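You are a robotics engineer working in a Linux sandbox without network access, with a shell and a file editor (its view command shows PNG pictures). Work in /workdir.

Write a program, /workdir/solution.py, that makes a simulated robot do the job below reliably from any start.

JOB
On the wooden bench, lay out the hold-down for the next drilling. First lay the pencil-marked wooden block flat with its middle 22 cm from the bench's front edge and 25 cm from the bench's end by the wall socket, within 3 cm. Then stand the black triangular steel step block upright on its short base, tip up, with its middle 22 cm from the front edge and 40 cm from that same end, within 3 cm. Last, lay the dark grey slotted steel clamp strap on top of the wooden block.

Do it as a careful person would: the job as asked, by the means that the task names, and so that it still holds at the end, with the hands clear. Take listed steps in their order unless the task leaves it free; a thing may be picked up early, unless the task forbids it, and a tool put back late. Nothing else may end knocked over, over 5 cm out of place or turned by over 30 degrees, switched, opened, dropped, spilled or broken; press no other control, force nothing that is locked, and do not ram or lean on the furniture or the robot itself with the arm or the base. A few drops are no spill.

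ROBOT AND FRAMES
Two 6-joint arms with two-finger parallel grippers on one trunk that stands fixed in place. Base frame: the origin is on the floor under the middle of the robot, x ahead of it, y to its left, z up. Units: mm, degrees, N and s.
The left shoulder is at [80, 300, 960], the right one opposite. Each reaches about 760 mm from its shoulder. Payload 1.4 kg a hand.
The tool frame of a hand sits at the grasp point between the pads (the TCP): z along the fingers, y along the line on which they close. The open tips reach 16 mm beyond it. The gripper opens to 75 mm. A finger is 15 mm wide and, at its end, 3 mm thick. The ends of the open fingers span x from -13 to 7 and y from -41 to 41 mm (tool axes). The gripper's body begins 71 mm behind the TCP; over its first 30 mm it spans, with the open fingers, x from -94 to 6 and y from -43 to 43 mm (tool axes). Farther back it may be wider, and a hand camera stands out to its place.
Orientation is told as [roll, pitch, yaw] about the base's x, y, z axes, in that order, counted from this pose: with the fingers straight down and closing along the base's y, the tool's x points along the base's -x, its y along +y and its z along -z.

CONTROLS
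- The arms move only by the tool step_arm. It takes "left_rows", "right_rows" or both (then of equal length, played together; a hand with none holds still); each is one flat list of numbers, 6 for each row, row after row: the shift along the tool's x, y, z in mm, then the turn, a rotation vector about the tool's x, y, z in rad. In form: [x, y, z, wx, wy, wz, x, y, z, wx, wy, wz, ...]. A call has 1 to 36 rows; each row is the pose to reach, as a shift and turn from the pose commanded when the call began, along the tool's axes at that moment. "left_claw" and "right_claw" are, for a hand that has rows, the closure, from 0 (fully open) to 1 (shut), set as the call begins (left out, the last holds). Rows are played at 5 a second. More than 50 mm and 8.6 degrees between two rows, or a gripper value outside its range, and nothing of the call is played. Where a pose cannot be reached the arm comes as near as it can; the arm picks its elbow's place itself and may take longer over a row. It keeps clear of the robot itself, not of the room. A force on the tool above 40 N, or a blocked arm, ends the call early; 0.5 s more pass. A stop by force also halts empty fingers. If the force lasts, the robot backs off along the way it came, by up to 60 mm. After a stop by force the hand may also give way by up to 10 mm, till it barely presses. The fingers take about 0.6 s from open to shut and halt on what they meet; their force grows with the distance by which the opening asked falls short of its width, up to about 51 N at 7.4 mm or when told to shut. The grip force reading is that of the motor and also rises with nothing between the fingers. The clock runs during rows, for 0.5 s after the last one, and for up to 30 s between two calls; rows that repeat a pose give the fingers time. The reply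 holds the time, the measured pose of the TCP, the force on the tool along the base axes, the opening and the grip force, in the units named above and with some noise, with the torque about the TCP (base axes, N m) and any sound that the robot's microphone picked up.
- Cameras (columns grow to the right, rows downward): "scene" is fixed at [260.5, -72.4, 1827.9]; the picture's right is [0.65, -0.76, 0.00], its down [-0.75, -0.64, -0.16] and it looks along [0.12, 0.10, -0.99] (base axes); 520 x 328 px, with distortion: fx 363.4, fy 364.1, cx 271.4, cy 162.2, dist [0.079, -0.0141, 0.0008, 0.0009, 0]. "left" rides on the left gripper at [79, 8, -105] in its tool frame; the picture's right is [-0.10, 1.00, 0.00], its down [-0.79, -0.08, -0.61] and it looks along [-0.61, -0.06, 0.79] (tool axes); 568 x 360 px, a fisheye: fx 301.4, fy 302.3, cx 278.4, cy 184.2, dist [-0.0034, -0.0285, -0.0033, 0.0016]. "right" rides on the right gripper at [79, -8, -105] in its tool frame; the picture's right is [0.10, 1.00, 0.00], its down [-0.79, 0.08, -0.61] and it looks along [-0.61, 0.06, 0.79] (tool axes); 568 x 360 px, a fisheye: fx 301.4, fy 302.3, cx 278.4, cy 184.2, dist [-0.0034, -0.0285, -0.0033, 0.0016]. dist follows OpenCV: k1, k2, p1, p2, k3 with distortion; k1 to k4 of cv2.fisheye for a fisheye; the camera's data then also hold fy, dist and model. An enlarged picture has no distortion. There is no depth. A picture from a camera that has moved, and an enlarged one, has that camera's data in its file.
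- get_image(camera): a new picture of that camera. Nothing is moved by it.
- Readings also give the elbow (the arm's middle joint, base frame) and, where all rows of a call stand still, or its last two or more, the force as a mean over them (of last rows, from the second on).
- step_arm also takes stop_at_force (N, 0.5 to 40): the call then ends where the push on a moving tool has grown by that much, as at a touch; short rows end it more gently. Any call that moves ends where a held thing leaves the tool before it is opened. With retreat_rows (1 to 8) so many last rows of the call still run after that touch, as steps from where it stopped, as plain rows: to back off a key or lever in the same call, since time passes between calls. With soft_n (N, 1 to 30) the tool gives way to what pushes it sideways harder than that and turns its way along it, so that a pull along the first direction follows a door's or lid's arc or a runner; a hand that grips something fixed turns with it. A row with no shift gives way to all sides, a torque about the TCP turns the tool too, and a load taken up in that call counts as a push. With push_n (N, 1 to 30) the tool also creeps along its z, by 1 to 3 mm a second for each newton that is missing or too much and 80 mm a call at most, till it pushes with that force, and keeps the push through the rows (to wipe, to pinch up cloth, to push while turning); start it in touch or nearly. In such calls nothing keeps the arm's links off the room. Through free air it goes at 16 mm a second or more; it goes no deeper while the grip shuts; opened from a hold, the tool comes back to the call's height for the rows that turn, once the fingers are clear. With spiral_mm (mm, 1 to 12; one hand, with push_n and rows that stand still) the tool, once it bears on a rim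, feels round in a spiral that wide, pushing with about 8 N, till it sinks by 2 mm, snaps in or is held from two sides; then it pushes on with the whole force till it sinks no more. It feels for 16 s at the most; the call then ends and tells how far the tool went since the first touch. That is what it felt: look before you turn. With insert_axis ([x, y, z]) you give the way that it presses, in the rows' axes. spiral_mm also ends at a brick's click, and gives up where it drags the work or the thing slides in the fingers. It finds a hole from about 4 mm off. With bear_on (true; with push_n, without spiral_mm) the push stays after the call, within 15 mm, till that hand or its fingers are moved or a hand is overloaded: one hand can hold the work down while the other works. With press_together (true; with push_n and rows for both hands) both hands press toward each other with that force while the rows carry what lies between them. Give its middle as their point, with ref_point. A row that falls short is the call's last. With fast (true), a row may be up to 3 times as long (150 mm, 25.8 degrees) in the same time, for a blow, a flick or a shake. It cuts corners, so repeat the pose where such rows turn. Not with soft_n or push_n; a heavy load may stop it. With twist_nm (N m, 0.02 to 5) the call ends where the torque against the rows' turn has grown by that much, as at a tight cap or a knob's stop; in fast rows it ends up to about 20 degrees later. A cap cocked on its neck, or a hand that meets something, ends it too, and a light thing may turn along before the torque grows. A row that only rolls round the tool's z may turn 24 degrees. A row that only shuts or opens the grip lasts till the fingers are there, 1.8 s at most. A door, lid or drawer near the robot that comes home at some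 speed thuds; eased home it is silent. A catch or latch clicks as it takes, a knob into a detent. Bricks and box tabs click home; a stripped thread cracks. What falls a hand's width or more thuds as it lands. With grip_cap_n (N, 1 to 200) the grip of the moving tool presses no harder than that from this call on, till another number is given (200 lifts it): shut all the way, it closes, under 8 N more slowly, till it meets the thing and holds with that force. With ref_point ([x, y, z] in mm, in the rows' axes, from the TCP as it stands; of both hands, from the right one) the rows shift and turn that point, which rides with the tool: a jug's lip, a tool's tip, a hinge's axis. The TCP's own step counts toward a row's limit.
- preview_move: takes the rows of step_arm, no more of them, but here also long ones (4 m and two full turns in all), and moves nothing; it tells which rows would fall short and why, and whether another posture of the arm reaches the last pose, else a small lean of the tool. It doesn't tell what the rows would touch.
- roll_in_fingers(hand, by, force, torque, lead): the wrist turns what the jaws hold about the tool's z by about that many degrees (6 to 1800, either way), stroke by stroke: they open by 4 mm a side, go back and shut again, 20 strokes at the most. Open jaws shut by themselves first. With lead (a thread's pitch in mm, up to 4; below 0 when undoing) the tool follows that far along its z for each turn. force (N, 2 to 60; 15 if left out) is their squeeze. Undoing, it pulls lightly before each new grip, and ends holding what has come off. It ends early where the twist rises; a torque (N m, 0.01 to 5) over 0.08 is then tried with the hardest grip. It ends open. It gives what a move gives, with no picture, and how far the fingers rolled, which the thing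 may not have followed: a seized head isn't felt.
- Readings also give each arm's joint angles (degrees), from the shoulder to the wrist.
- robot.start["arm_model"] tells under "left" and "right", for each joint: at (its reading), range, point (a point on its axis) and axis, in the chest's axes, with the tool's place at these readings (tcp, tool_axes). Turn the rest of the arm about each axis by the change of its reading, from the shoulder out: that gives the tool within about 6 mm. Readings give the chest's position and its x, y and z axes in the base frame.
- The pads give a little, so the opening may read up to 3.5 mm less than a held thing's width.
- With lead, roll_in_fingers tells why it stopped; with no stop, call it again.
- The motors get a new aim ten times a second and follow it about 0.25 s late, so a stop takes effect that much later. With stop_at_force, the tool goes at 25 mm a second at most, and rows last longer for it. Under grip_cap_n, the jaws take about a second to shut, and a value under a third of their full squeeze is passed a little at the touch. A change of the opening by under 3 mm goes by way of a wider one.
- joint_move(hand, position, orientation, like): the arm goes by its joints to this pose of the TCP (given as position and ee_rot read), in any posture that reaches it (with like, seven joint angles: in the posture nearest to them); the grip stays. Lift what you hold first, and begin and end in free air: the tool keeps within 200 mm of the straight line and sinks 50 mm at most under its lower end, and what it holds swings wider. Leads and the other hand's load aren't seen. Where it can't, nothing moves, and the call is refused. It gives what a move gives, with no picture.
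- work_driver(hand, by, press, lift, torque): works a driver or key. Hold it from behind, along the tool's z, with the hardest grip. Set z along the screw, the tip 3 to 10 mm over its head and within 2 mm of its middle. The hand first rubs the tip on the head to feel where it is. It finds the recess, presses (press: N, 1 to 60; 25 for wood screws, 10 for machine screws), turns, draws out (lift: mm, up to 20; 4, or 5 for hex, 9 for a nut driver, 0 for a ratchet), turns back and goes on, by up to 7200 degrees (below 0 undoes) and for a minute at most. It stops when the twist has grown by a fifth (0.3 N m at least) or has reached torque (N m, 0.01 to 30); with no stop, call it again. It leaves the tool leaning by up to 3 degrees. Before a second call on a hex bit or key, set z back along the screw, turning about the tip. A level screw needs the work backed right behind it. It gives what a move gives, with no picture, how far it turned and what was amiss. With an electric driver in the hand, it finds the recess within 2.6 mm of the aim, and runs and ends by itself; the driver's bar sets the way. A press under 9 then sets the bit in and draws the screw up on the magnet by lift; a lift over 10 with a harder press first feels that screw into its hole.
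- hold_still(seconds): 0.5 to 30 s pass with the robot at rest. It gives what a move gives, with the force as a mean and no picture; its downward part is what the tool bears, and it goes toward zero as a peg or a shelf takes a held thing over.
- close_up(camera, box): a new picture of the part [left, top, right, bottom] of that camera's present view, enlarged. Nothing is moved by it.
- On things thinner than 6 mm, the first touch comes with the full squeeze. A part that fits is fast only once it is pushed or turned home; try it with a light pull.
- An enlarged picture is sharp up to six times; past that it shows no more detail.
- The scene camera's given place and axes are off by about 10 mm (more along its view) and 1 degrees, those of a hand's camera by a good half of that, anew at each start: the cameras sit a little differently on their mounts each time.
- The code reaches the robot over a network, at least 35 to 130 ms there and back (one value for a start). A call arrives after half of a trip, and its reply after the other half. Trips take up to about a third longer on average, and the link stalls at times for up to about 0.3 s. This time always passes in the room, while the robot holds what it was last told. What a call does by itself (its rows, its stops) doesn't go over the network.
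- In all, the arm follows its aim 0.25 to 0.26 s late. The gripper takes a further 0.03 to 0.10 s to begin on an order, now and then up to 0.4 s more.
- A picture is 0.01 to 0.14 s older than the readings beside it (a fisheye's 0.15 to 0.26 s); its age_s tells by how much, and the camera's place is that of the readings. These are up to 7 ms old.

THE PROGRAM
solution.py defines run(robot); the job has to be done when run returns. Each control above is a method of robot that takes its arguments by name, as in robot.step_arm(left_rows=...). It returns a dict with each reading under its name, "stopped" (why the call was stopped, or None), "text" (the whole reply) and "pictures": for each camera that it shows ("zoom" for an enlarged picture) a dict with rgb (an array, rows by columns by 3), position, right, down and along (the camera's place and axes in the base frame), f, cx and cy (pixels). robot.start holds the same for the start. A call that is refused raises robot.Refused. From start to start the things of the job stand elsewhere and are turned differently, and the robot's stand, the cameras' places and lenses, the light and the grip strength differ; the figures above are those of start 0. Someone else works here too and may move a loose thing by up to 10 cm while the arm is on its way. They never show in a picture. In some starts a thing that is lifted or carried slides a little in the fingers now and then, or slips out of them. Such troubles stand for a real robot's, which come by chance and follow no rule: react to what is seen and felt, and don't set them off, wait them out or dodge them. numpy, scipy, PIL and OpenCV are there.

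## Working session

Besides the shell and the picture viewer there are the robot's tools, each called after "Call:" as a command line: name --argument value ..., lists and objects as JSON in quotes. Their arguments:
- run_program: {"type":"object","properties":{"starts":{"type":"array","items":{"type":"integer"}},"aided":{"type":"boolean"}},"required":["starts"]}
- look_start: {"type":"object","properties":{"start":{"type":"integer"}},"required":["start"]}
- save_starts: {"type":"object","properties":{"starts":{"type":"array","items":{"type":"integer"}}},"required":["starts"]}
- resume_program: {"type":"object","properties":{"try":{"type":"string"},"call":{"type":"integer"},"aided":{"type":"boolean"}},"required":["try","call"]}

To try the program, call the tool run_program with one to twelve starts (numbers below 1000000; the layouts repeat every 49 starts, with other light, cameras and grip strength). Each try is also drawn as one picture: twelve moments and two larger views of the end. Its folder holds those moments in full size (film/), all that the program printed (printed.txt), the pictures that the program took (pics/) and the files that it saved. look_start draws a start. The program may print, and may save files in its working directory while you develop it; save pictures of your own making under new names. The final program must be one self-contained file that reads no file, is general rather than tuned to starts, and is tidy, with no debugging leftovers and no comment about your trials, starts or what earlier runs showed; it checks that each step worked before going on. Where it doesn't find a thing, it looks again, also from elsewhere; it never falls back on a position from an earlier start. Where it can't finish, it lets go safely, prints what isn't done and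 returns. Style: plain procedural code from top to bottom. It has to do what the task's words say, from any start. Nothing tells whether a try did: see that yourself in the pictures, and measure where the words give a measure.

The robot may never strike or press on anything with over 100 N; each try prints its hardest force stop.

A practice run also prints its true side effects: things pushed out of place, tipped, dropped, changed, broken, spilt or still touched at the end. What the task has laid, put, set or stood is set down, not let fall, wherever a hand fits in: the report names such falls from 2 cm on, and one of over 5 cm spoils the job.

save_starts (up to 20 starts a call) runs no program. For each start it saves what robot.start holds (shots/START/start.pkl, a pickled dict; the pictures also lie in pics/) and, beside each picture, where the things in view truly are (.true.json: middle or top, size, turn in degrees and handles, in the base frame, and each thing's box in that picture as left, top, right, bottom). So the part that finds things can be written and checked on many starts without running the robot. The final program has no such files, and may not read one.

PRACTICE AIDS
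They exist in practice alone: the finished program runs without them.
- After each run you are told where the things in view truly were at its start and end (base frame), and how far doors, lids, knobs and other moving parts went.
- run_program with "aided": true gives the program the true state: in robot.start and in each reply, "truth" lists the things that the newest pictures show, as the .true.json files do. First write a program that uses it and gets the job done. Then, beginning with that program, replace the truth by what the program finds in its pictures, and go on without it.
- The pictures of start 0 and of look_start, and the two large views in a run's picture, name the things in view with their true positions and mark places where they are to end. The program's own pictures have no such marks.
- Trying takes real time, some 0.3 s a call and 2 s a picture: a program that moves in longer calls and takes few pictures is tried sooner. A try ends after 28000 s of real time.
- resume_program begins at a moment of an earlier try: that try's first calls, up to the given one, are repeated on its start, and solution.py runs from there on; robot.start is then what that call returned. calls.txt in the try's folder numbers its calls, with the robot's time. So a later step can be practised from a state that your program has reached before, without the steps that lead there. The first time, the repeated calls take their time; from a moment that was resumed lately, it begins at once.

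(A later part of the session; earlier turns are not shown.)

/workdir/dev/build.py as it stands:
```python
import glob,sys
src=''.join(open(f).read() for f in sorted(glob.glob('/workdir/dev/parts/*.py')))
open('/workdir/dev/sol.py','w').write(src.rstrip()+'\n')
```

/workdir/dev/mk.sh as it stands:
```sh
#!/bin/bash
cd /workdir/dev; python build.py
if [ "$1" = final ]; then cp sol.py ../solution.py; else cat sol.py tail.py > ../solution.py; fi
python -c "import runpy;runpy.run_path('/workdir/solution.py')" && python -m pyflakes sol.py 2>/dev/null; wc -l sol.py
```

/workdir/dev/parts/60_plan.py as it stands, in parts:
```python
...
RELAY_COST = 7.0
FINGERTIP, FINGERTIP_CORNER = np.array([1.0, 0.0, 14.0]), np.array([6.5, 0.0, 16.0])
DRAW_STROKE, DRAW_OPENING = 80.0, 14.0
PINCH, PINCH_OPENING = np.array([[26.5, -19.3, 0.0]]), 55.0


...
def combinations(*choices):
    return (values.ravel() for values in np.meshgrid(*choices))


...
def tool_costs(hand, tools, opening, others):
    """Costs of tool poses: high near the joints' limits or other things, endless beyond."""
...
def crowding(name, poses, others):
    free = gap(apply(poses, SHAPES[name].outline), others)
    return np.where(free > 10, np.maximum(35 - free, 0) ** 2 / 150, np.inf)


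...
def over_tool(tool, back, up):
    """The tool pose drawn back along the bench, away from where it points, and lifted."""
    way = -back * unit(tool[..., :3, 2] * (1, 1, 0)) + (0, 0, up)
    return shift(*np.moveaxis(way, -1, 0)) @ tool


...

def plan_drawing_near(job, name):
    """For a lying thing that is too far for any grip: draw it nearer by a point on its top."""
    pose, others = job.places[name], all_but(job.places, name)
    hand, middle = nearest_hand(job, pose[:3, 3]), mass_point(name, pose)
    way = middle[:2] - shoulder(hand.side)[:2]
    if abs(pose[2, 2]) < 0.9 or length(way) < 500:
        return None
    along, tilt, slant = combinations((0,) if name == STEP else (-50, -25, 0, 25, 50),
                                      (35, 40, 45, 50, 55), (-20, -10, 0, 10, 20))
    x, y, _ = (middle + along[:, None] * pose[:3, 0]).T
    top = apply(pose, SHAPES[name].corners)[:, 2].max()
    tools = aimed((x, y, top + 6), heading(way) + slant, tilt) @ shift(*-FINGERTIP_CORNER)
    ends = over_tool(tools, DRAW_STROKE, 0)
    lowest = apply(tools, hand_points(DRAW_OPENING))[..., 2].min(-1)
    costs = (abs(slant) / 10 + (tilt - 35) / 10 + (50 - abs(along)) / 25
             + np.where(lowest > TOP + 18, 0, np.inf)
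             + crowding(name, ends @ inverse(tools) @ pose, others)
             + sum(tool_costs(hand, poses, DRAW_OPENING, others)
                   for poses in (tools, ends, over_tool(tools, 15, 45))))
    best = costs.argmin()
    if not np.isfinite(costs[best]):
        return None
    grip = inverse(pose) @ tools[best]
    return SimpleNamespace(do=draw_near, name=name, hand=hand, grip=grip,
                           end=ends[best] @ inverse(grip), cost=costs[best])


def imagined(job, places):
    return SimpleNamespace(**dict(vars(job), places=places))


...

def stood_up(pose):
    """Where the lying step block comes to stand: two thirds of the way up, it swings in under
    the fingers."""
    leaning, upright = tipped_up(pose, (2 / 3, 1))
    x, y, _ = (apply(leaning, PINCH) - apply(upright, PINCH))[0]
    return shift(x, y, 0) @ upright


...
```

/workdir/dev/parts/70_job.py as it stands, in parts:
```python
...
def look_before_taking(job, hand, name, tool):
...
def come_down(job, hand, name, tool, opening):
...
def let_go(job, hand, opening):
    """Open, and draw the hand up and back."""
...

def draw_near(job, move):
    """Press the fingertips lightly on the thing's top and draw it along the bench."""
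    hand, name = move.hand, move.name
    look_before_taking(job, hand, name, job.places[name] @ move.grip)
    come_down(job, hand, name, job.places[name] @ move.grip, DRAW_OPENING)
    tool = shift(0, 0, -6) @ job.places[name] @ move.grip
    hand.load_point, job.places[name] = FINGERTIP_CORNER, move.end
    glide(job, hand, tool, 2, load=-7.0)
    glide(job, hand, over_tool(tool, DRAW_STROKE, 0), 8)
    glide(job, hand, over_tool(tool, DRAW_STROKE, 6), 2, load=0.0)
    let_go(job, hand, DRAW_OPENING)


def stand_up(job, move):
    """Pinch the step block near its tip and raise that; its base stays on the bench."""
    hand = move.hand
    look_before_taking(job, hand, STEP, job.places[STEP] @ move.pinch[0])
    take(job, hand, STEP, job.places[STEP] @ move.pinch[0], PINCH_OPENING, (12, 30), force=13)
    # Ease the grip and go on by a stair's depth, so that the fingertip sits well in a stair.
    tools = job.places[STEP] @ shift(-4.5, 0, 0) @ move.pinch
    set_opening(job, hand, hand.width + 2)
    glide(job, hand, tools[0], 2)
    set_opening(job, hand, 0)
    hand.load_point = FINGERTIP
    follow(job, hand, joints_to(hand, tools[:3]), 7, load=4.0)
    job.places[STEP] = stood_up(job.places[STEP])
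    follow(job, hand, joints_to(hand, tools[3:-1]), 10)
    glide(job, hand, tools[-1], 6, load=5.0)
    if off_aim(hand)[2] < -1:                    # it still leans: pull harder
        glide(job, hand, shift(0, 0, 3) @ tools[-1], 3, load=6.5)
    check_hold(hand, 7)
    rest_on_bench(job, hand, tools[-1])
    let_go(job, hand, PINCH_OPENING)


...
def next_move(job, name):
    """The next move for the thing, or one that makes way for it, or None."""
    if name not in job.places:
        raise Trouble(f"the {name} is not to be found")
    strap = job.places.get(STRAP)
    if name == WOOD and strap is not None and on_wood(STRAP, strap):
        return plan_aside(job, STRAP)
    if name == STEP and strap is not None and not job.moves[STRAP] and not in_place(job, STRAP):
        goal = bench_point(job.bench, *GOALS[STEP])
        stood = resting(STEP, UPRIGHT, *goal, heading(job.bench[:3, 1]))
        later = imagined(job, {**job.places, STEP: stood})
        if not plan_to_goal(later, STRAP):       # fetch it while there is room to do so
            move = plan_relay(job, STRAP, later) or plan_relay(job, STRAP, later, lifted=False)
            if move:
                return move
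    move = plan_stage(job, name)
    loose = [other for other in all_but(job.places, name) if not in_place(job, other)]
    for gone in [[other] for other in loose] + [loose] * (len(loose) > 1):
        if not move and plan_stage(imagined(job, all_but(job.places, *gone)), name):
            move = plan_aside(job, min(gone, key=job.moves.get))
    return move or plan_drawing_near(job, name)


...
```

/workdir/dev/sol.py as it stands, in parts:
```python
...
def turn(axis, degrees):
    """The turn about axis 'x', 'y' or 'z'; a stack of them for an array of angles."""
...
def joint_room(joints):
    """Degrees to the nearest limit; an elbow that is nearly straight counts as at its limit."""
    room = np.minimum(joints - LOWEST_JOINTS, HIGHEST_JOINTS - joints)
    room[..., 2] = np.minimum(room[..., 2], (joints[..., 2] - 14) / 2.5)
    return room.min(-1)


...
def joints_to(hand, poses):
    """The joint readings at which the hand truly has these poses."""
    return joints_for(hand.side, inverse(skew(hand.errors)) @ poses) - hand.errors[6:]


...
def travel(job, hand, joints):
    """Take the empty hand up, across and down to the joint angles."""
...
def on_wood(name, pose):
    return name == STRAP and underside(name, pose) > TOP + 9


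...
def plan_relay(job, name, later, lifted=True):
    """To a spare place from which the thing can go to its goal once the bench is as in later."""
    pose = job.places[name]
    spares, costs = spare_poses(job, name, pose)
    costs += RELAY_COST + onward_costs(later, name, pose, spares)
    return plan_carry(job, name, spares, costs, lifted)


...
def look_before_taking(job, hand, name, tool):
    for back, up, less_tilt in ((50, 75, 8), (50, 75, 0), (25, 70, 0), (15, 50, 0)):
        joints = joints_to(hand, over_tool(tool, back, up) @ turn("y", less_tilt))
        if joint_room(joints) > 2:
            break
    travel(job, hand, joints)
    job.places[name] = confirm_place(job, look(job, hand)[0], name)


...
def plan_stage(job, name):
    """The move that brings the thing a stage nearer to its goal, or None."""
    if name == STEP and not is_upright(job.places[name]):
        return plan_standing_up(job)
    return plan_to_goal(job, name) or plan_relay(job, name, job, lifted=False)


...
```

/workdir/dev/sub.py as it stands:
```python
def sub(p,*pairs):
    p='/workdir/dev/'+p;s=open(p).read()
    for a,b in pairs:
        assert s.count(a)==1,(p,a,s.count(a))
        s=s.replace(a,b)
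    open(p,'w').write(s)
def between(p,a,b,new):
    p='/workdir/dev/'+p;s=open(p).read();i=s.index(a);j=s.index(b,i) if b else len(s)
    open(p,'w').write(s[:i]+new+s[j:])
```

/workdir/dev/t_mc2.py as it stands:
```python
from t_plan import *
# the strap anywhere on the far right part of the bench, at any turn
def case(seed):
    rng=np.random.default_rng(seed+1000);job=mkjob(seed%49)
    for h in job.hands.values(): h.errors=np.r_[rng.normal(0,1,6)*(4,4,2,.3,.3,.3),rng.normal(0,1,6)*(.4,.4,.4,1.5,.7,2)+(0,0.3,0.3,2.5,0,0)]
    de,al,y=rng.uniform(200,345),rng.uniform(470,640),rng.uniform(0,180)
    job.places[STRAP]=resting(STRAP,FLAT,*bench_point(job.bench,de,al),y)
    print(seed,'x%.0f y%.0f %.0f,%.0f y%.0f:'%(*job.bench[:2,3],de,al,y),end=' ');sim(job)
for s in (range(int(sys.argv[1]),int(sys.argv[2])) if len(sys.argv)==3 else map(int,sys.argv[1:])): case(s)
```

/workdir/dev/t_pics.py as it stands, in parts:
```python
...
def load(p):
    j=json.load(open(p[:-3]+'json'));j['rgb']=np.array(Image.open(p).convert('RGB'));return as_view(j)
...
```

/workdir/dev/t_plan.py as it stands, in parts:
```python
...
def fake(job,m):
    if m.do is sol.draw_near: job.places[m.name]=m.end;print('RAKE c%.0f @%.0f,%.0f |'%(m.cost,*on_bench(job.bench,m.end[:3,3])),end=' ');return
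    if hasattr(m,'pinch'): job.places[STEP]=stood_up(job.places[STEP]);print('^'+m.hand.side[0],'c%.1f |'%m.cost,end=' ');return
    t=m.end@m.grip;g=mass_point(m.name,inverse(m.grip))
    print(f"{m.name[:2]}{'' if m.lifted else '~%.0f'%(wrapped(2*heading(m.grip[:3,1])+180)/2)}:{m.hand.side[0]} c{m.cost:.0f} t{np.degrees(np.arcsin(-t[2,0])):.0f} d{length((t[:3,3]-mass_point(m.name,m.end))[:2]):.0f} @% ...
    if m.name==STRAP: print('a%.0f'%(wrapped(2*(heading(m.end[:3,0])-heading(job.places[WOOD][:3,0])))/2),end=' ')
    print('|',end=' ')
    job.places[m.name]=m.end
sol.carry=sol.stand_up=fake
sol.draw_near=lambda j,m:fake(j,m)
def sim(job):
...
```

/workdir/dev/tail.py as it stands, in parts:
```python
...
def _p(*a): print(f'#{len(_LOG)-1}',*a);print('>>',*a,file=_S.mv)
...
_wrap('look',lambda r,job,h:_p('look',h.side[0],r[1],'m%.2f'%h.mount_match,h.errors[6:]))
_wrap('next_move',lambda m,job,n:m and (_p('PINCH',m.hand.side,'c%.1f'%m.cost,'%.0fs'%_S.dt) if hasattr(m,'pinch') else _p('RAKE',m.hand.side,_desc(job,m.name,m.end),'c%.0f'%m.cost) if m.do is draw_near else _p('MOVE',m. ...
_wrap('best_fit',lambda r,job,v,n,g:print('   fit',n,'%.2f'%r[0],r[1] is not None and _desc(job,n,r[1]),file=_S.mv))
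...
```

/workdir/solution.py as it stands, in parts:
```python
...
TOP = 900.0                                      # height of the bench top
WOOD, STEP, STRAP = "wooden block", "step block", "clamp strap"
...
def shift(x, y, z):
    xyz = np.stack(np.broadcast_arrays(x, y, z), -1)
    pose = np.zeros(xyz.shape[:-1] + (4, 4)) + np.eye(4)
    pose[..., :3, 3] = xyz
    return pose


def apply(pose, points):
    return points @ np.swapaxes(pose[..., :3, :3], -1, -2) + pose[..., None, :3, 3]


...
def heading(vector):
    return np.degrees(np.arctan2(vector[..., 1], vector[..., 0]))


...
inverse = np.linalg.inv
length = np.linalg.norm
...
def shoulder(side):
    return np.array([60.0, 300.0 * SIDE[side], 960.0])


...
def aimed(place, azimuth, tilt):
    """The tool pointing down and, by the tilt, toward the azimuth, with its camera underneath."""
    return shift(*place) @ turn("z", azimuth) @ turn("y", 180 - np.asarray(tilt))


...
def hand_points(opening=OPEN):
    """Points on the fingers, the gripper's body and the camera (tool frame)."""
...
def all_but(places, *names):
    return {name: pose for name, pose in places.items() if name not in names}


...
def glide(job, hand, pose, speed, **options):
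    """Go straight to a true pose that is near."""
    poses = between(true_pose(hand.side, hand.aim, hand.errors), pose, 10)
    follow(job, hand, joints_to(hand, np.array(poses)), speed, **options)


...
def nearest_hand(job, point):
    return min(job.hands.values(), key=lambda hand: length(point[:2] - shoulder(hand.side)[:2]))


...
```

```bash
cd /workdir/runs; for s in 27 3 30; do grep -B7 -m1 "w 7[45].*" <(grep -A12 "w 1[34]\." 030_start$s/mv.txt | tail -n +4 | grep "^   #") | head -0;  grep "w 1[345]\." 030_start$s/mv.txt | tail -5 | cut -c4-125; echo; done; cd ../dev; python - <<'E'
import pickle
for s in (27,3,30):
    L=pickle.load(open(f'../runs/030_start{s}/log.pkl','rb'))
    print([(i,r['right_wrist_force'],[t['centre'][:2] for t in r.get('truth') or [] if 'strap' in t['name']]) for i,(n,k,r) in enumerate(L) if n=='step_arm' and r['right_grip_width']<20][-5:-1])
E
```

```text
#37 77s r n6 [ 639.8 -295.3  935.4] off [-6.2  0.6 -1. ] dq [ 0.  -0.5  0.6  1.1  0.1 -0. ] w 14.1 L-7.0 F11 
#38 81s r n17 [ 571.5 -300.1  933.7] off [ 5.1  2.9 -2.8] dq [ 0.2  0.6  0.3 -1.8  0.4  0.5] w 14.1 L-7.0 F11 
#39 83s r n6 [ 565.9 -300.4  943. ] off [-0.4  2.7  0.5] dq [ 0.1 -0.1 -0.   0.1  0.5  0.5] w 14.1 L0.0 F2 
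#40 85s r n5 [ 566.  -300.5  943.2] off [-0.3  2.6  0.7] dq [ 0.1 -0.1 -0.1  0.2  0.5  0.5] w 14.1 L0.0 F2 
#41 87s r n7 [ 556.1 -300.9  973. ] off [-0.   0.6 -0.2] dq [-0.1  0.1 -0.2  0.2  0.4  0.2] w 14.1 L0.0 F3 

#37 75s r n6 [ 599.7 -359.8  938.7] off [-3.8  1.5  1.9] dq [-0.  -0.2 -0.3  1.3  0.4  0.1] w 13.5 L-7.0 F10 
#38 79s r n17 [ 520.3 -354.2  919. ] off [ -3.4   3.2 -17.7] dq [0.1 2.  0.2 0.4 0.6 0.1] w 13.5 L-7.0 F7 
#39 81s r n6 [ 522.1 -356.7  942.7] off [-1.4  0.7 -0.1] dq [-0.1  0.2 -0.6  1.   0.6 -0.3] w 13.5 L0.0 F2 
#40 82s r n5 [ 522.2 -356.7  942.9] off [-1.3  0.7  0.1] dq [-0.1  0.2 -0.6  1.1  0.6 -0.3] w 13.5 L0.0 F2 
#41 84s r n7 [ 512.1 -355.1  972.8] off [-0.1  1.3 -0.1] dq [ 0.1  0.2 -0.4  0.5  0.   0.1] w 13.5 L0.0 F2 

#38 74s r n6 [ 622.1 -256.2  934.8] off [-8.1 -1.5 -1.9] dq [ 0.  -0.5  0.7  1.5 -0.3 -0.3] w 13.7 L-7.0 F10 
#39 78s r n17 [ 541.7 -266.8  916.1] off [ -9.4   0.3 -20.6] dq [ 0.1  1.6  1.1  0.8  0.  -0.3] w 13.7 L-7.0 F7 
#40 80s r n6 [ 548.1 -267.9  943.4] off [-3.  -0.7  0.6] dq [-0.1 -0.1 -0.3  1.1  0.1 -0.5] w 13.7 L0.0 F2 
#41 81s r n5 [ 548.2 -267.9  943.6] off [-2.9 -0.7  0.8] dq [-0.1 -0.2 -0.2  1.   0.1 -0.5] w 13.7 L0.0 F2 
#42 83s r n7 [ 537.2 -270.5  974.2] off [-1.2 -1.   0.5] dq [-0.1 -0.3  0.3  0.  -0.  -0.4] w 13.7 L0.0 F1 

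[(37, [7.8, -0.1, 8.3], [[647.0, -261.0]]), (38, [9.3, 1.4, 5.2], [[597.0, -266.0]]), (39, [-0.5, 1.1, -2.0], [[594.0, -267.0]]), (40, [0.6, 0.9, -1.6], [[594.0, -267.0]])]
[(37, [4.4, -1.1, 9.2], [[653.0, -328.0]]), (38, [7.0, 0.9, 1.9], [[633.0, -330.0]]), (39, [-0.1, 0.0, -2.2], [[633.0, -330.0]]), (40, [0.7, 1.0, -2.0], [[633.0, -330.0]])]
[(38, [4.9, -0.2, 8.2], [[622.0, -223.0]]), (39, [6.5, 0.2, 0.8], [[615.0, -225.0]]), (40, [-0.5, -0.4, -2.2], [[615.0, -225.0]]), (41, [0.6, -0.2, -1.6], [[615.0, -225.0]])]
```

```bash
cd /workdir/dev; cat > /tmp/e.py <<'E'
import sys; sys.path.insert(0,'/workdir/dev')
from sub import sub,between
between('parts/60_plan.py','def plan_drawing_near(job, name):','def imagined(job, places):','''def plan_hooking(job):
    """For a strap that is too far for any grip: draw it nearer with the fingertips in its slot."""
    pose, others = job.places[STRAP], all_but(job.places, STRAP)
    hand = nearest_hand(job, pose[:3, 3])
    way = pose[:2, 3] - shoulder(hand.side)[:2]
    if length(way) < 500:
        return None
    along, tilt, slant = combinations((-22, 29), np.arange(30, 56, 5), np.arange(-20, 21, 10))
    x, y, z = (pose[:3, 3] + along[:, None] * pose[:3, 0]).T
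    tools = aimed((x, y, z + 16), heading(way) + slant, tilt) @ shift(*-HOOK)
    ends = over_tool(tools, HOOK_STROKE, -HOOK_DEPTH)
    drawn = shift(0, 0, HOOK_DEPTH) @ ends @ inverse(tools) @ pose
    costs = (abs(slant) / 10 + tilt / 10 + crowding(STRAP, drawn, others)
             + np.where(apply(ends, hand_points(0))[..., 2].min(-1) > TOP + 7, 0, np.inf)
             + sum(tool_costs(hand, poses, 0, others)
                   for poses in (tools, ends, over_tool(tools, 15, 45))))
    best = costs.argmin()
    if not np.isfinite(costs[best]):
        return None
    return SimpleNamespace(do=hook, name=STRAP, hand=hand, grip=inverse(pose) @ tools[best],
                           end=drawn[best], cost=costs[best])


''')
sub('parts/60_plan.py',("FINGERTIP, FINGERTIP_CORNER = np.array([1.0, 0.0, 14.0]), np.array([6.5, 0.0, 16.0])\nDRAW_STROKE, DRAW_OPENING = 80.0, 14.0\nPINCH, PINCH_OPENING = np.array([[26.5, -19.3, 0.0]]), 55.0\n",
"HOOK, HOOK_DEPTH, HOOK_STROKE = np.array([6.5, 0.0, 16.0]), 14.0, 85.0\n"),
("def stood_up(pose):","PINCH, FINGERTIP = np.array([[26.5, -19.3, 0.0]]), np.array([1.0, 0.0, 14.0])\nPINCH_OPENING = 55.0\n\n\ndef stood_up(pose):"))
between('parts/70_job.py','def draw_near(job, move):','def stand_up(job, move):','''def hook(job, move):
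    """Dip the shut fingertips into the strap's slot and draw it along the bench."""
    hand = move.hand
    look_before_taking(job, hand, STRAP, job.places[STRAP] @ move.grip)
    tool = job.places[STRAP] @ move.grip
    come_down(job, hand, STRAP, tool, 0)
    hand.load_point, job.places[STRAP] = HOOK, move.end
    glide(job, hand, over_tool(tool, 0, -HOOK_DEPTH), 4, load=-2.0)
    glide(job, hand, over_tool(tool, HOOK_STROKE, -HOOK_DEPTH), 8)
    glide(job, hand, over_tool(tool, HOOK_STROKE, 6), 4, load=0.0)
    let_go(job, hand, 0)


''')
sub('parts/70_job.py',("    return move or plan_drawing_near(job, name)\n","    return plan_hooking(job) if name == STRAP and not move else move\n"))
sub('t_plan.py',("sol.draw_near:","sol.hook:"),("sol.draw_near=","sol.hook="))
sub('tail.py',("m.do is draw_near","m.do is hook"))
E
python /tmp/e.py; python build.py; export OMP_NUM_THREADS=1 OPENBLAS_NUM_THREADS=1; (timeout 400 python t_mc2.py 4 12 15 > /tmp/m1 2>&1 & sleep 2; timeout 400 python t_mc2.py 38 41 20 > /tmp/m2 2>&1; python t_mc.py 27 174 223 >> /tmp/m2; wait); cat /tmp/m1 /tmp/m2 | sed 's/wo:[^|]*|//;s/\^.*@220,400 |//' | cut -c1-200
./mk.sh; cat >> ../solution.py <<'E'
_nm=next_move
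def next_move(job,n):
    if not job.moves[STRAP]:
        m=plan_hooking(job);_p('RAKE',m and (m.cost,m.grip[:3,3],np.degrees(np.arcsin(-(m.end@m.grip)[2,0]))));return m
    raise SystemError('end of test')
E
```

```text
4 x370 y300 314,585 y80:   RAKE c5 @229,587 | cl~-20:r c10 t48 d6 @120,440 a-46 | cl:l c1 t45 d5 @220,250 a0 | 14s
12 x420 y350 317,521 y61:   FAIL clamp strap [ 736.52 -171.46] r689 az51 [317. 521.] 8s
15 x370 y300 341,514 y116:   RAKE c6 @256,525 | cl~30:r c11 t44 d6 @120,440 a-55 | cl:l c1 t45 d5 @220,250 a-0 | 12s
38 x370 y350 311,607 y87:   RAKE c5 @226,613 | cl~-30:r c11 t44 d6 @80,480 a-39 | cl:l c0 t40 d5 @220,250 a0 | 13s
41 x420 y350 322,572 y108:   FAIL clamp strap [ 741.58 -222.26] r686 az-78 [322. 572.] 8s
20 x420 y300 334,601 y135:   FAIL clamp strap [ 753.84 -301.22] r694 az-45 [334. 601.] 8s
27 x370 y300: moved wo 201,48 |   RAKE c4 @192,567 | cl~-30:r c11 t44 d6 @80,440 a-55 | cl:l c0 t40 d5 @220,248 a0 | 
174 x370 y300:  moved st 104,348 |  RAKE c4 @192,567 | cl~-20:r c9 t44 d6 @80,480 a-71 | cl:l c1 t45 d5 @219,250 a0 | 
223 x370 y300:  moved cl 303,498 | ^l c0.1 | slip st 136,369 u | slip st 223,395 u | RAKE c5 @219,512 | cl~-20:r c10 t44 d6 @120,440 a-75 | cl:l c1 t45 d5 @219,245 a0 | 
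1608 sol.py
```

Call:
run_program --starts '[27,3,30,2]' --aided true

```text
start 27: the program ran to its end; ended at 97 s after 47 calls; force stops 0; side effects: none; picture: runs/031_start27/film.png
truly, at the start (base frame, mm): wooden block middle [473.0, 243.0, 909.0], turned 0.0 degrees; side bench top top [693.0, -450.0, 900.0], turned -90.0 degrees; steel step block middle [428.0, -37.0, 913.0], turned -176.0 degrees; steel clamp strap middle [647.0, -261.0, 910.0], turned -177.0 degrees; left side bench drawer middle [566.0, -121.0, 778.0], slid to 0.0 (shut 0.0, open 415.0); microfibre cloth middle [570.0, -508.0, 903.0], its own corners [[451.0, -642.0, 903.0], [694.0, -629.0, 904.0], [684.0, -383.0, 903.0], [440.0, -395.0, 904.0]], 100% lying open; spare cap screw middle [468.0, -690.0, 916.0], turned 0.0 degrees
truly, at the end (base frame, mm): wooden block middle [473.0, 243.0, 909.0], turned 0.0 degrees; side bench top top [693.0, -450.0, 900.0], turned -90.0 degrees; steel step block middle [428.0, -37.0, 913.0], turned -176.0 degrees; steel clamp strap middle [594.0, -267.0, 910.0], turned 136.0 degrees; spare cap screw middle [468.0, -690.0, 916.0], turned 0.0 degrees; microfibre cloth middle [570.0, -508.0, 903.0], its own corners [[451.0, -642.0, 903.0], [694.0, -629.0, 904.0], [684.0, -383.0, 903.0], [440.0, -395.0, 904.0]], 100% lying open
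truly, parts that move: left side bench drawer slides from 0 (shut) to 415 (open) mm: 0 at the start, 0 to 0 on the way, 0 at the end; pack two catch turns from 0 (shut) to 9 (open) degrees: -0 at the start, -0 to -0 on the way, -0 at the end; g clamp screw turns from 5000 (shut) to 0 (open) degrees: -0 at the start, -0 to -0 on the way, -0 at the end; g clamp pad slides from -25 (shut) to 42 (open) mm: -0 at the start, -0 to -0 on the way, -0 at the end

start 3: the program ran to its end; ended at 96 s after 52 calls; force stops 0; side effects: none; picture: runs/031_start3/film.png
truly, at the start (base frame, mm): wooden block middle [482.0, 156.0, 909.0], turned 0.0 degrees; side bench top top [693.0, -500.0, 900.0], turned -90.0 degrees; steel step block middle [428.0, -87.0, 913.0], turned -176.0 degrees; steel clamp strap middle [653.0, -328.0, 910.0], turned 134.0 degrees; left side bench drawer middle [566.0, -171.0, 778.0], slid to 0.0 (shut 0.0, open 415.0); microfibre cloth middle [570.0, -558.0, 903.0], its own corners [[451.0, -692.0, 903.0], [694.0, -679.0, 904.0], [684.0, -433.0, 903.0], [440.0, -445.0, 904.0]], 100% lying open
truly, at the end (base frame, mm): wooden block middle [482.0, 156.0, 909.0], turned 0.0 degrees; side bench top top [693.0, -500.0, 900.0], turned -90.0 degrees; steel step block middle [428.0, -87.0, 913.0], turned -176.0 degrees; steel clamp strap middle [586.0, -330.0, 910.0], turned 112.0 degrees; spare cap screw middle [468.0, -740.0, 916.0], turned 0.0 degrees
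truly, parts that move: left side bench drawer slides from 0 (shut) to 415 (open) mm: 0 at the start, 0 to 0 on the way, 0 at the end; pack two catch turns from 0 (shut) to 9 (open) degrees: -0 at the start, -0 to -0 on the way, -0 at the end; g clamp screw turns from 5000 (shut) to 0 (open) degrees: -0 at the start, -0 to -0 on the way, -0 at the end; g clamp pad slides from -25 (shut) to 42 (open) mm: -0 at the start, -0 to -0 on the way, -0 at the end

start 30: the program ran to its end; ended at 98 s after 55 calls; force stops 0; side effects: none; picture: runs/031_start30/film.png
truly, at the start (base frame, mm): wooden block middle [507.0, 227.0, 909.0], turned 0.0 degrees; side bench top top [693.0, -450.0, 900.0], turned -90.0 degrees; steel step block middle [428.0, -37.0, 913.0], turned -176.0 degrees; steel clamp strap middle [622.0, -223.0, 910.0], turned -178.0 degrees; microfibre cloth middle [570.0, -508.0, 903.0], its own corners [[451.0, -642.0, 903.0], [694.0, -629.0, 904.0], [684.0, -383.0, 903.0], [440.0, -395.0, 904.0]], 100% lying open; left side bench drawer middle [566.0, -121.0, 778.0], slid to 0.0 (shut 0.0, open 415.0); spare cap screw middle [468.0, -690.0, 916.0], turned 0.0 degrees
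truly, at the end (base frame, mm): wooden block middle [507.0, 227.0, 909.0], turned 0.0 degrees; side bench top top [693.0, -450.0, 900.0], turned -90.0 degrees; steel step block middle [428.0, -37.0, 913.0], turned -176.0 degrees; steel clamp strap middle [570.0, -235.0, 910.0], turned 138.0 degrees; spare cap screw middle [468.0, -690.0, 916.0], turned 0.0 degrees; microfibre cloth middle [570.0, -508.0, 903.0], its own corners [[451.0, -642.0, 903.0], [694.0, -629.0, 904.0], [684.0, -383.0, 903.0], [440.0, -395.0, 904.0]], 100% lying open
truly, parts that move: left side bench drawer slides from 0 (shut) to 415 (open) mm: 0 at the start, 0 to 0 on the way, 0 at the end; pack two catch turns from 0 (shut) to 9 (open) degrees: -0 at the start, -0 to -0 on the way, -0 at the end; g clamp screw turns from 5000 (shut) to 0 (open) degrees: -0 at the start, -0 to -0 on the way, -0 at the end; g clamp pad slides from -25 (shut) to 42 (open) mm: -0 at the start, -0 to -0 on the way, -0 at the end

start 2: the program ran to its end; ended at 99 s after 52 calls; force stops 0; side effects: none; picture: runs/031_start2/film.png
truly, at the start (base frame, mm): wooden block middle [505.0, 312.0, 909.0], turned 0.0 degrees; side bench top top [693.0, -400.0, 900.0], turned -90.0 degrees; steel step block middle [428.0, 13.0, 913.0], turned -176.0 degrees; steel clamp strap middle [628.0, -230.0, 910.0], turned 75.0 degrees; microfibre cloth middle [570.0, -458.0, 903.0], its own corners [[451.0, -592.0, 903.0], [694.0, -579.0, 904.0], [684.0, -333.0, 903.0], [440.0, -345.0, 904.0]], 100% lying open; left side bench drawer middle [566.0, -71.0, 778.0], slid to 0.0 (shut 0.0, open 415.0); spare cap screw middle [468.0, -640.0, 916.0], turned 0.0 degrees
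truly, at the end (base frame, mm): wooden block middle [505.0, 312.0, 909.0], turned 0.0 degrees; side bench top top [693.0, -400.0, 900.0], turned -90.0 degrees; steel step block middle [428.0, 13.0, 913.0], turned -176.0 degrees; steel clamp strap middle [551.0, -235.0, 910.0], turned 84.0 degrees; spare cap screw middle [468.0, -640.0, 916.0], turned 0.0 degrees; microfibre cloth middle [570.0, -458.0, 903.0], its own corners [[451.0, -592.0, 903.0], [694.0, -579.0, 904.0], [684.0, -333.0, 903.0], [440.0, -345.0, 904.0]], 100% lying open
truly, parts that move: left side bench drawer slides from 0 (shut) to 415 (open) mm: 0 at the start, 0 to 0 on the way, 0 at the end; pack two catch turns from 0 (shut) to 9 (open) degrees: -0 at the start, -0 to -0 on the way, -0 at the end; g clamp screw turns from 5000 (shut) to 0 (open) degrees: -0 at the start, -0 to -0 on the way, -0 at the end; g clamp pad slides from -25 (shut) to 42 (open) mm: -0 at the start, -0 to -0 on the way, -0 at the end
```

```bash
cd /workdir/dev; ./mk.sh; cat >> ../solution.py <<'E'
_pg=plan_to_goal
def plan_to_goal(job,n):
    return None if n==STEP and not job.moves[STEP] else _pg(job,n)
E
```

```text
1608 sol.py
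```

Call:
resume_program --try "027_start244" --call 93 --aided true

```text
start 244: the program ran to its end; ended at 384 s after 114 calls; force stops 0; side effects: none; picture: runs/032_start244/film.png
truly, at the start (base frame, mm): wooden block middle [526.0, 134.0, 909.0], turned 0.0 degrees; side bench top top [693.0, -500.0, 900.0], turned -90.0 degrees; steel step block middle [428.0, -87.0, 913.0], turned -176.0 degrees; steel clamp strap middle [418.0, -290.0, 910.0], turned 99.0 degrees; left side bench drawer middle [566.0, -171.0, 778.0], slid to 0.0 (shut 0.0, open 415.0); microfibre cloth middle [570.0, -558.0, 903.0], its own corners [[451.0, -692.0, 903.0], [694.0, -679.0, 904.0], [684.0, -433.0, 903.0], [440.0, -445.0, 904.0]], 100% lying open
truly, at the end (base frame, mm): wooden block middle [593.0, 0.0, 909.0], turned 0.0 degrees; side bench top top [693.0, -500.0, 900.0], turned -90.0 degrees; steel step block middle [589.0, -151.0, 942.0], turned 107.0 degrees; steel clamp strap middle [592.0, -2.0, 928.0], turned 90.0 degrees; spare cap screw middle [468.0, -740.0, 916.0], turned 0.0 degrees; microfibre cloth middle [570.0, -558.0, 903.0], its own corners [[451.0, -692.0, 903.0], [694.0, -679.0, 904.0], [684.0, -433.0, 903.0], [440.0, -445.0, 904.0]], 100% lying open
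truly, parts that move: left side bench drawer slides from 0 (shut) to 415 (open) mm: 0 at the start, 0 to 0 on the way, 0 at the end; pack two catch turns from 0 (shut) to 9 (open) degrees: -0 at the start, -0 to -0 on the way, -0 at the end; g clamp screw turns from 5000 (shut) to 0 (open) degrees: -0 at the start, -0 to -0 on the way, -0 at the end; g clamp pad slides from -25 (shut) to 42 (open) mm: -0 at the start, -0 to -0 on the way, -0 at the end
```

```bash
cd /workdir/runs/032_start244; cat out.txt | cut -c1-130 | sed -n 4,24p
```

```text
#24 PLACES strp 51,538 z0 y-171 r0 | wood 224,250 z0 y0 r0 | step 195,331 z0 y1 r2
#24 MOVE right step 200,360 z0 y-74 r2 c8 t44 drag h0 3s
#28 look r True m0.75 [-0.3  0.8  0.4  3.8  0.  -2.9]
#28 pre 0.96 [ 0.6 -0.3 -0.9]
#32 pre 0.96 [-4.8 -2.3  1.2]
#38 took w 25.5 [-1.4  0.6  2.9] T[564.0, -85.0, 942.0] y169.0 t0 [900.0, 984.0]
#40 over w 25.5 [-0.4 -4.4  4.4] T[568.0, -111.0, 942.0] y96.0 t0 [900.0, 984.0]
#41 down w 25.5 [ 0.2 -3.7 10.6] T[569.0, -110.0, 942.0] y96.0 t0 [900.0, 984.0]
#53 PLACES strp 51,538 z0 y-171 r0 | wood 224,250 z0 y0 r0 | step 201,359 z0 y-84 r2
#53 MOVE right step 220,400 z0 y-72 r2 c0 t35  h20 0s
#56 look r True m0.95 [-0.2  0.7  0.6  4.1 -0.1 -3.1]
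#56 pre 0.91 [0.8 0.4 0. ]
#60 pre 0.74 [-0.5 -2.2  1. ]
#64 took w 25.5 [-1.9 -1.8  1.3] T[566.0, -110.0, 942.0] y96.0 t1 [900.0, 985.0]
#70 over w 25.5 [ 1.   0.7 -0.4] T[587.0, -151.0, 943.0] y108.0 t1 [901.0, 985.0]
#71 down w 25.2 [1.3 1.2 7.6] T[589.0, -151.0, 942.0] y107.0 t0 [900.0, 984.0]
#83 PLACES strp 51,538 z0 y-171 r0 | wood 224,250 z0 y0 r0 | step 222,400 z0 y-72 r2
#83 MOVE right strp 224,250 z18 y-180 r0 c1 t45  h38 0s
#86 look r True m0.95 [-0.2  0.4  0.5  5.5 -0.1 -2.8]
#86 pre 0.99 [ 0.3 -1.1 -0.1]
#90 pre 0.99 [-0.8  0.5 -0.7]
```

```bash
cd /workdir/dev; cat > /tmp/e.py <<'E'
import sys; sys.path.insert(0,'/workdir/dev')
from sub import sub,between
sub('parts/70_job.py',
("""    for back, up, less_tilt in ((50, 75, 8), (50, 75, 0), (25, 70, 0), (15, 50, 0)):
        joints = joints_to(hand, over_tool(tool, back, up) @ turn("y", less_tilt))
        if joint_room(joints) > 2:
            break
    travel(job, hand, joints)
""","""    poses = [over_tool(tool, back, up) @ turn("y", less_tilt)
             for back, up, less_tilt in ((50, 75, 8), (50, 75, 0), (25, 70, 0), (15, 50, 0))]
    joints = joints_to(hand, np.array(poses))
    travel(job, hand, joints[np.minimum(joint_room(joints), 4).argmax()])
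"""),
("""    return plan_to_goal(job, name) or plan_relay(job, name, job, lifted=False)
""","""    if job.troubles > 2 and not on_wood(name, job.places[name]):      # try from another place
        return plan_relay(job, name, job, lifted=False) or plan_to_goal(job, name)
    return plan_to_goal(job, name) or plan_relay(job, name, job, lifted=False)
"""))
E
python /tmp/e.py; ./mk.sh final; awk 'length>100' sol.py; export OMP_NUM_THREADS=1 OPENBLAS_NUM_THREADS=1; (timeout 560 python t_mc.py 300 450 > /tmp/m1 2>&1 & sleep 2; timeout 330 python t_plan.py > /tmp/m3 2>&1; timeout 220 python t_mc.py 450 600 > /tmp/m2 2>&1; wait); wc -l /tmp/m[123]; grep -h "FAIL\|Error" /tmp/m[123] | cut -c1-330; echo; grep -h "RAKE\|st[:~][^|]*| ^" /tmp/m3 | cut -c1-200; grep -c "st[:~][^|]*| ^" /tmp/m1
```

```text
1609 sol.py
   83 /tmp/m1
   29 /tmp/m2
   49 /tmp/m3
  161 total
336 x420 y350: wo:l c1 t45 d12 @220,250 | moved cl 312,545 | ^l c0.3 | st:r c1 t55 d2 @220,400 | FAIL clamp strap wo 221,248 y6 st 221,401 y-61 cl 312,545 y-110 

13
```

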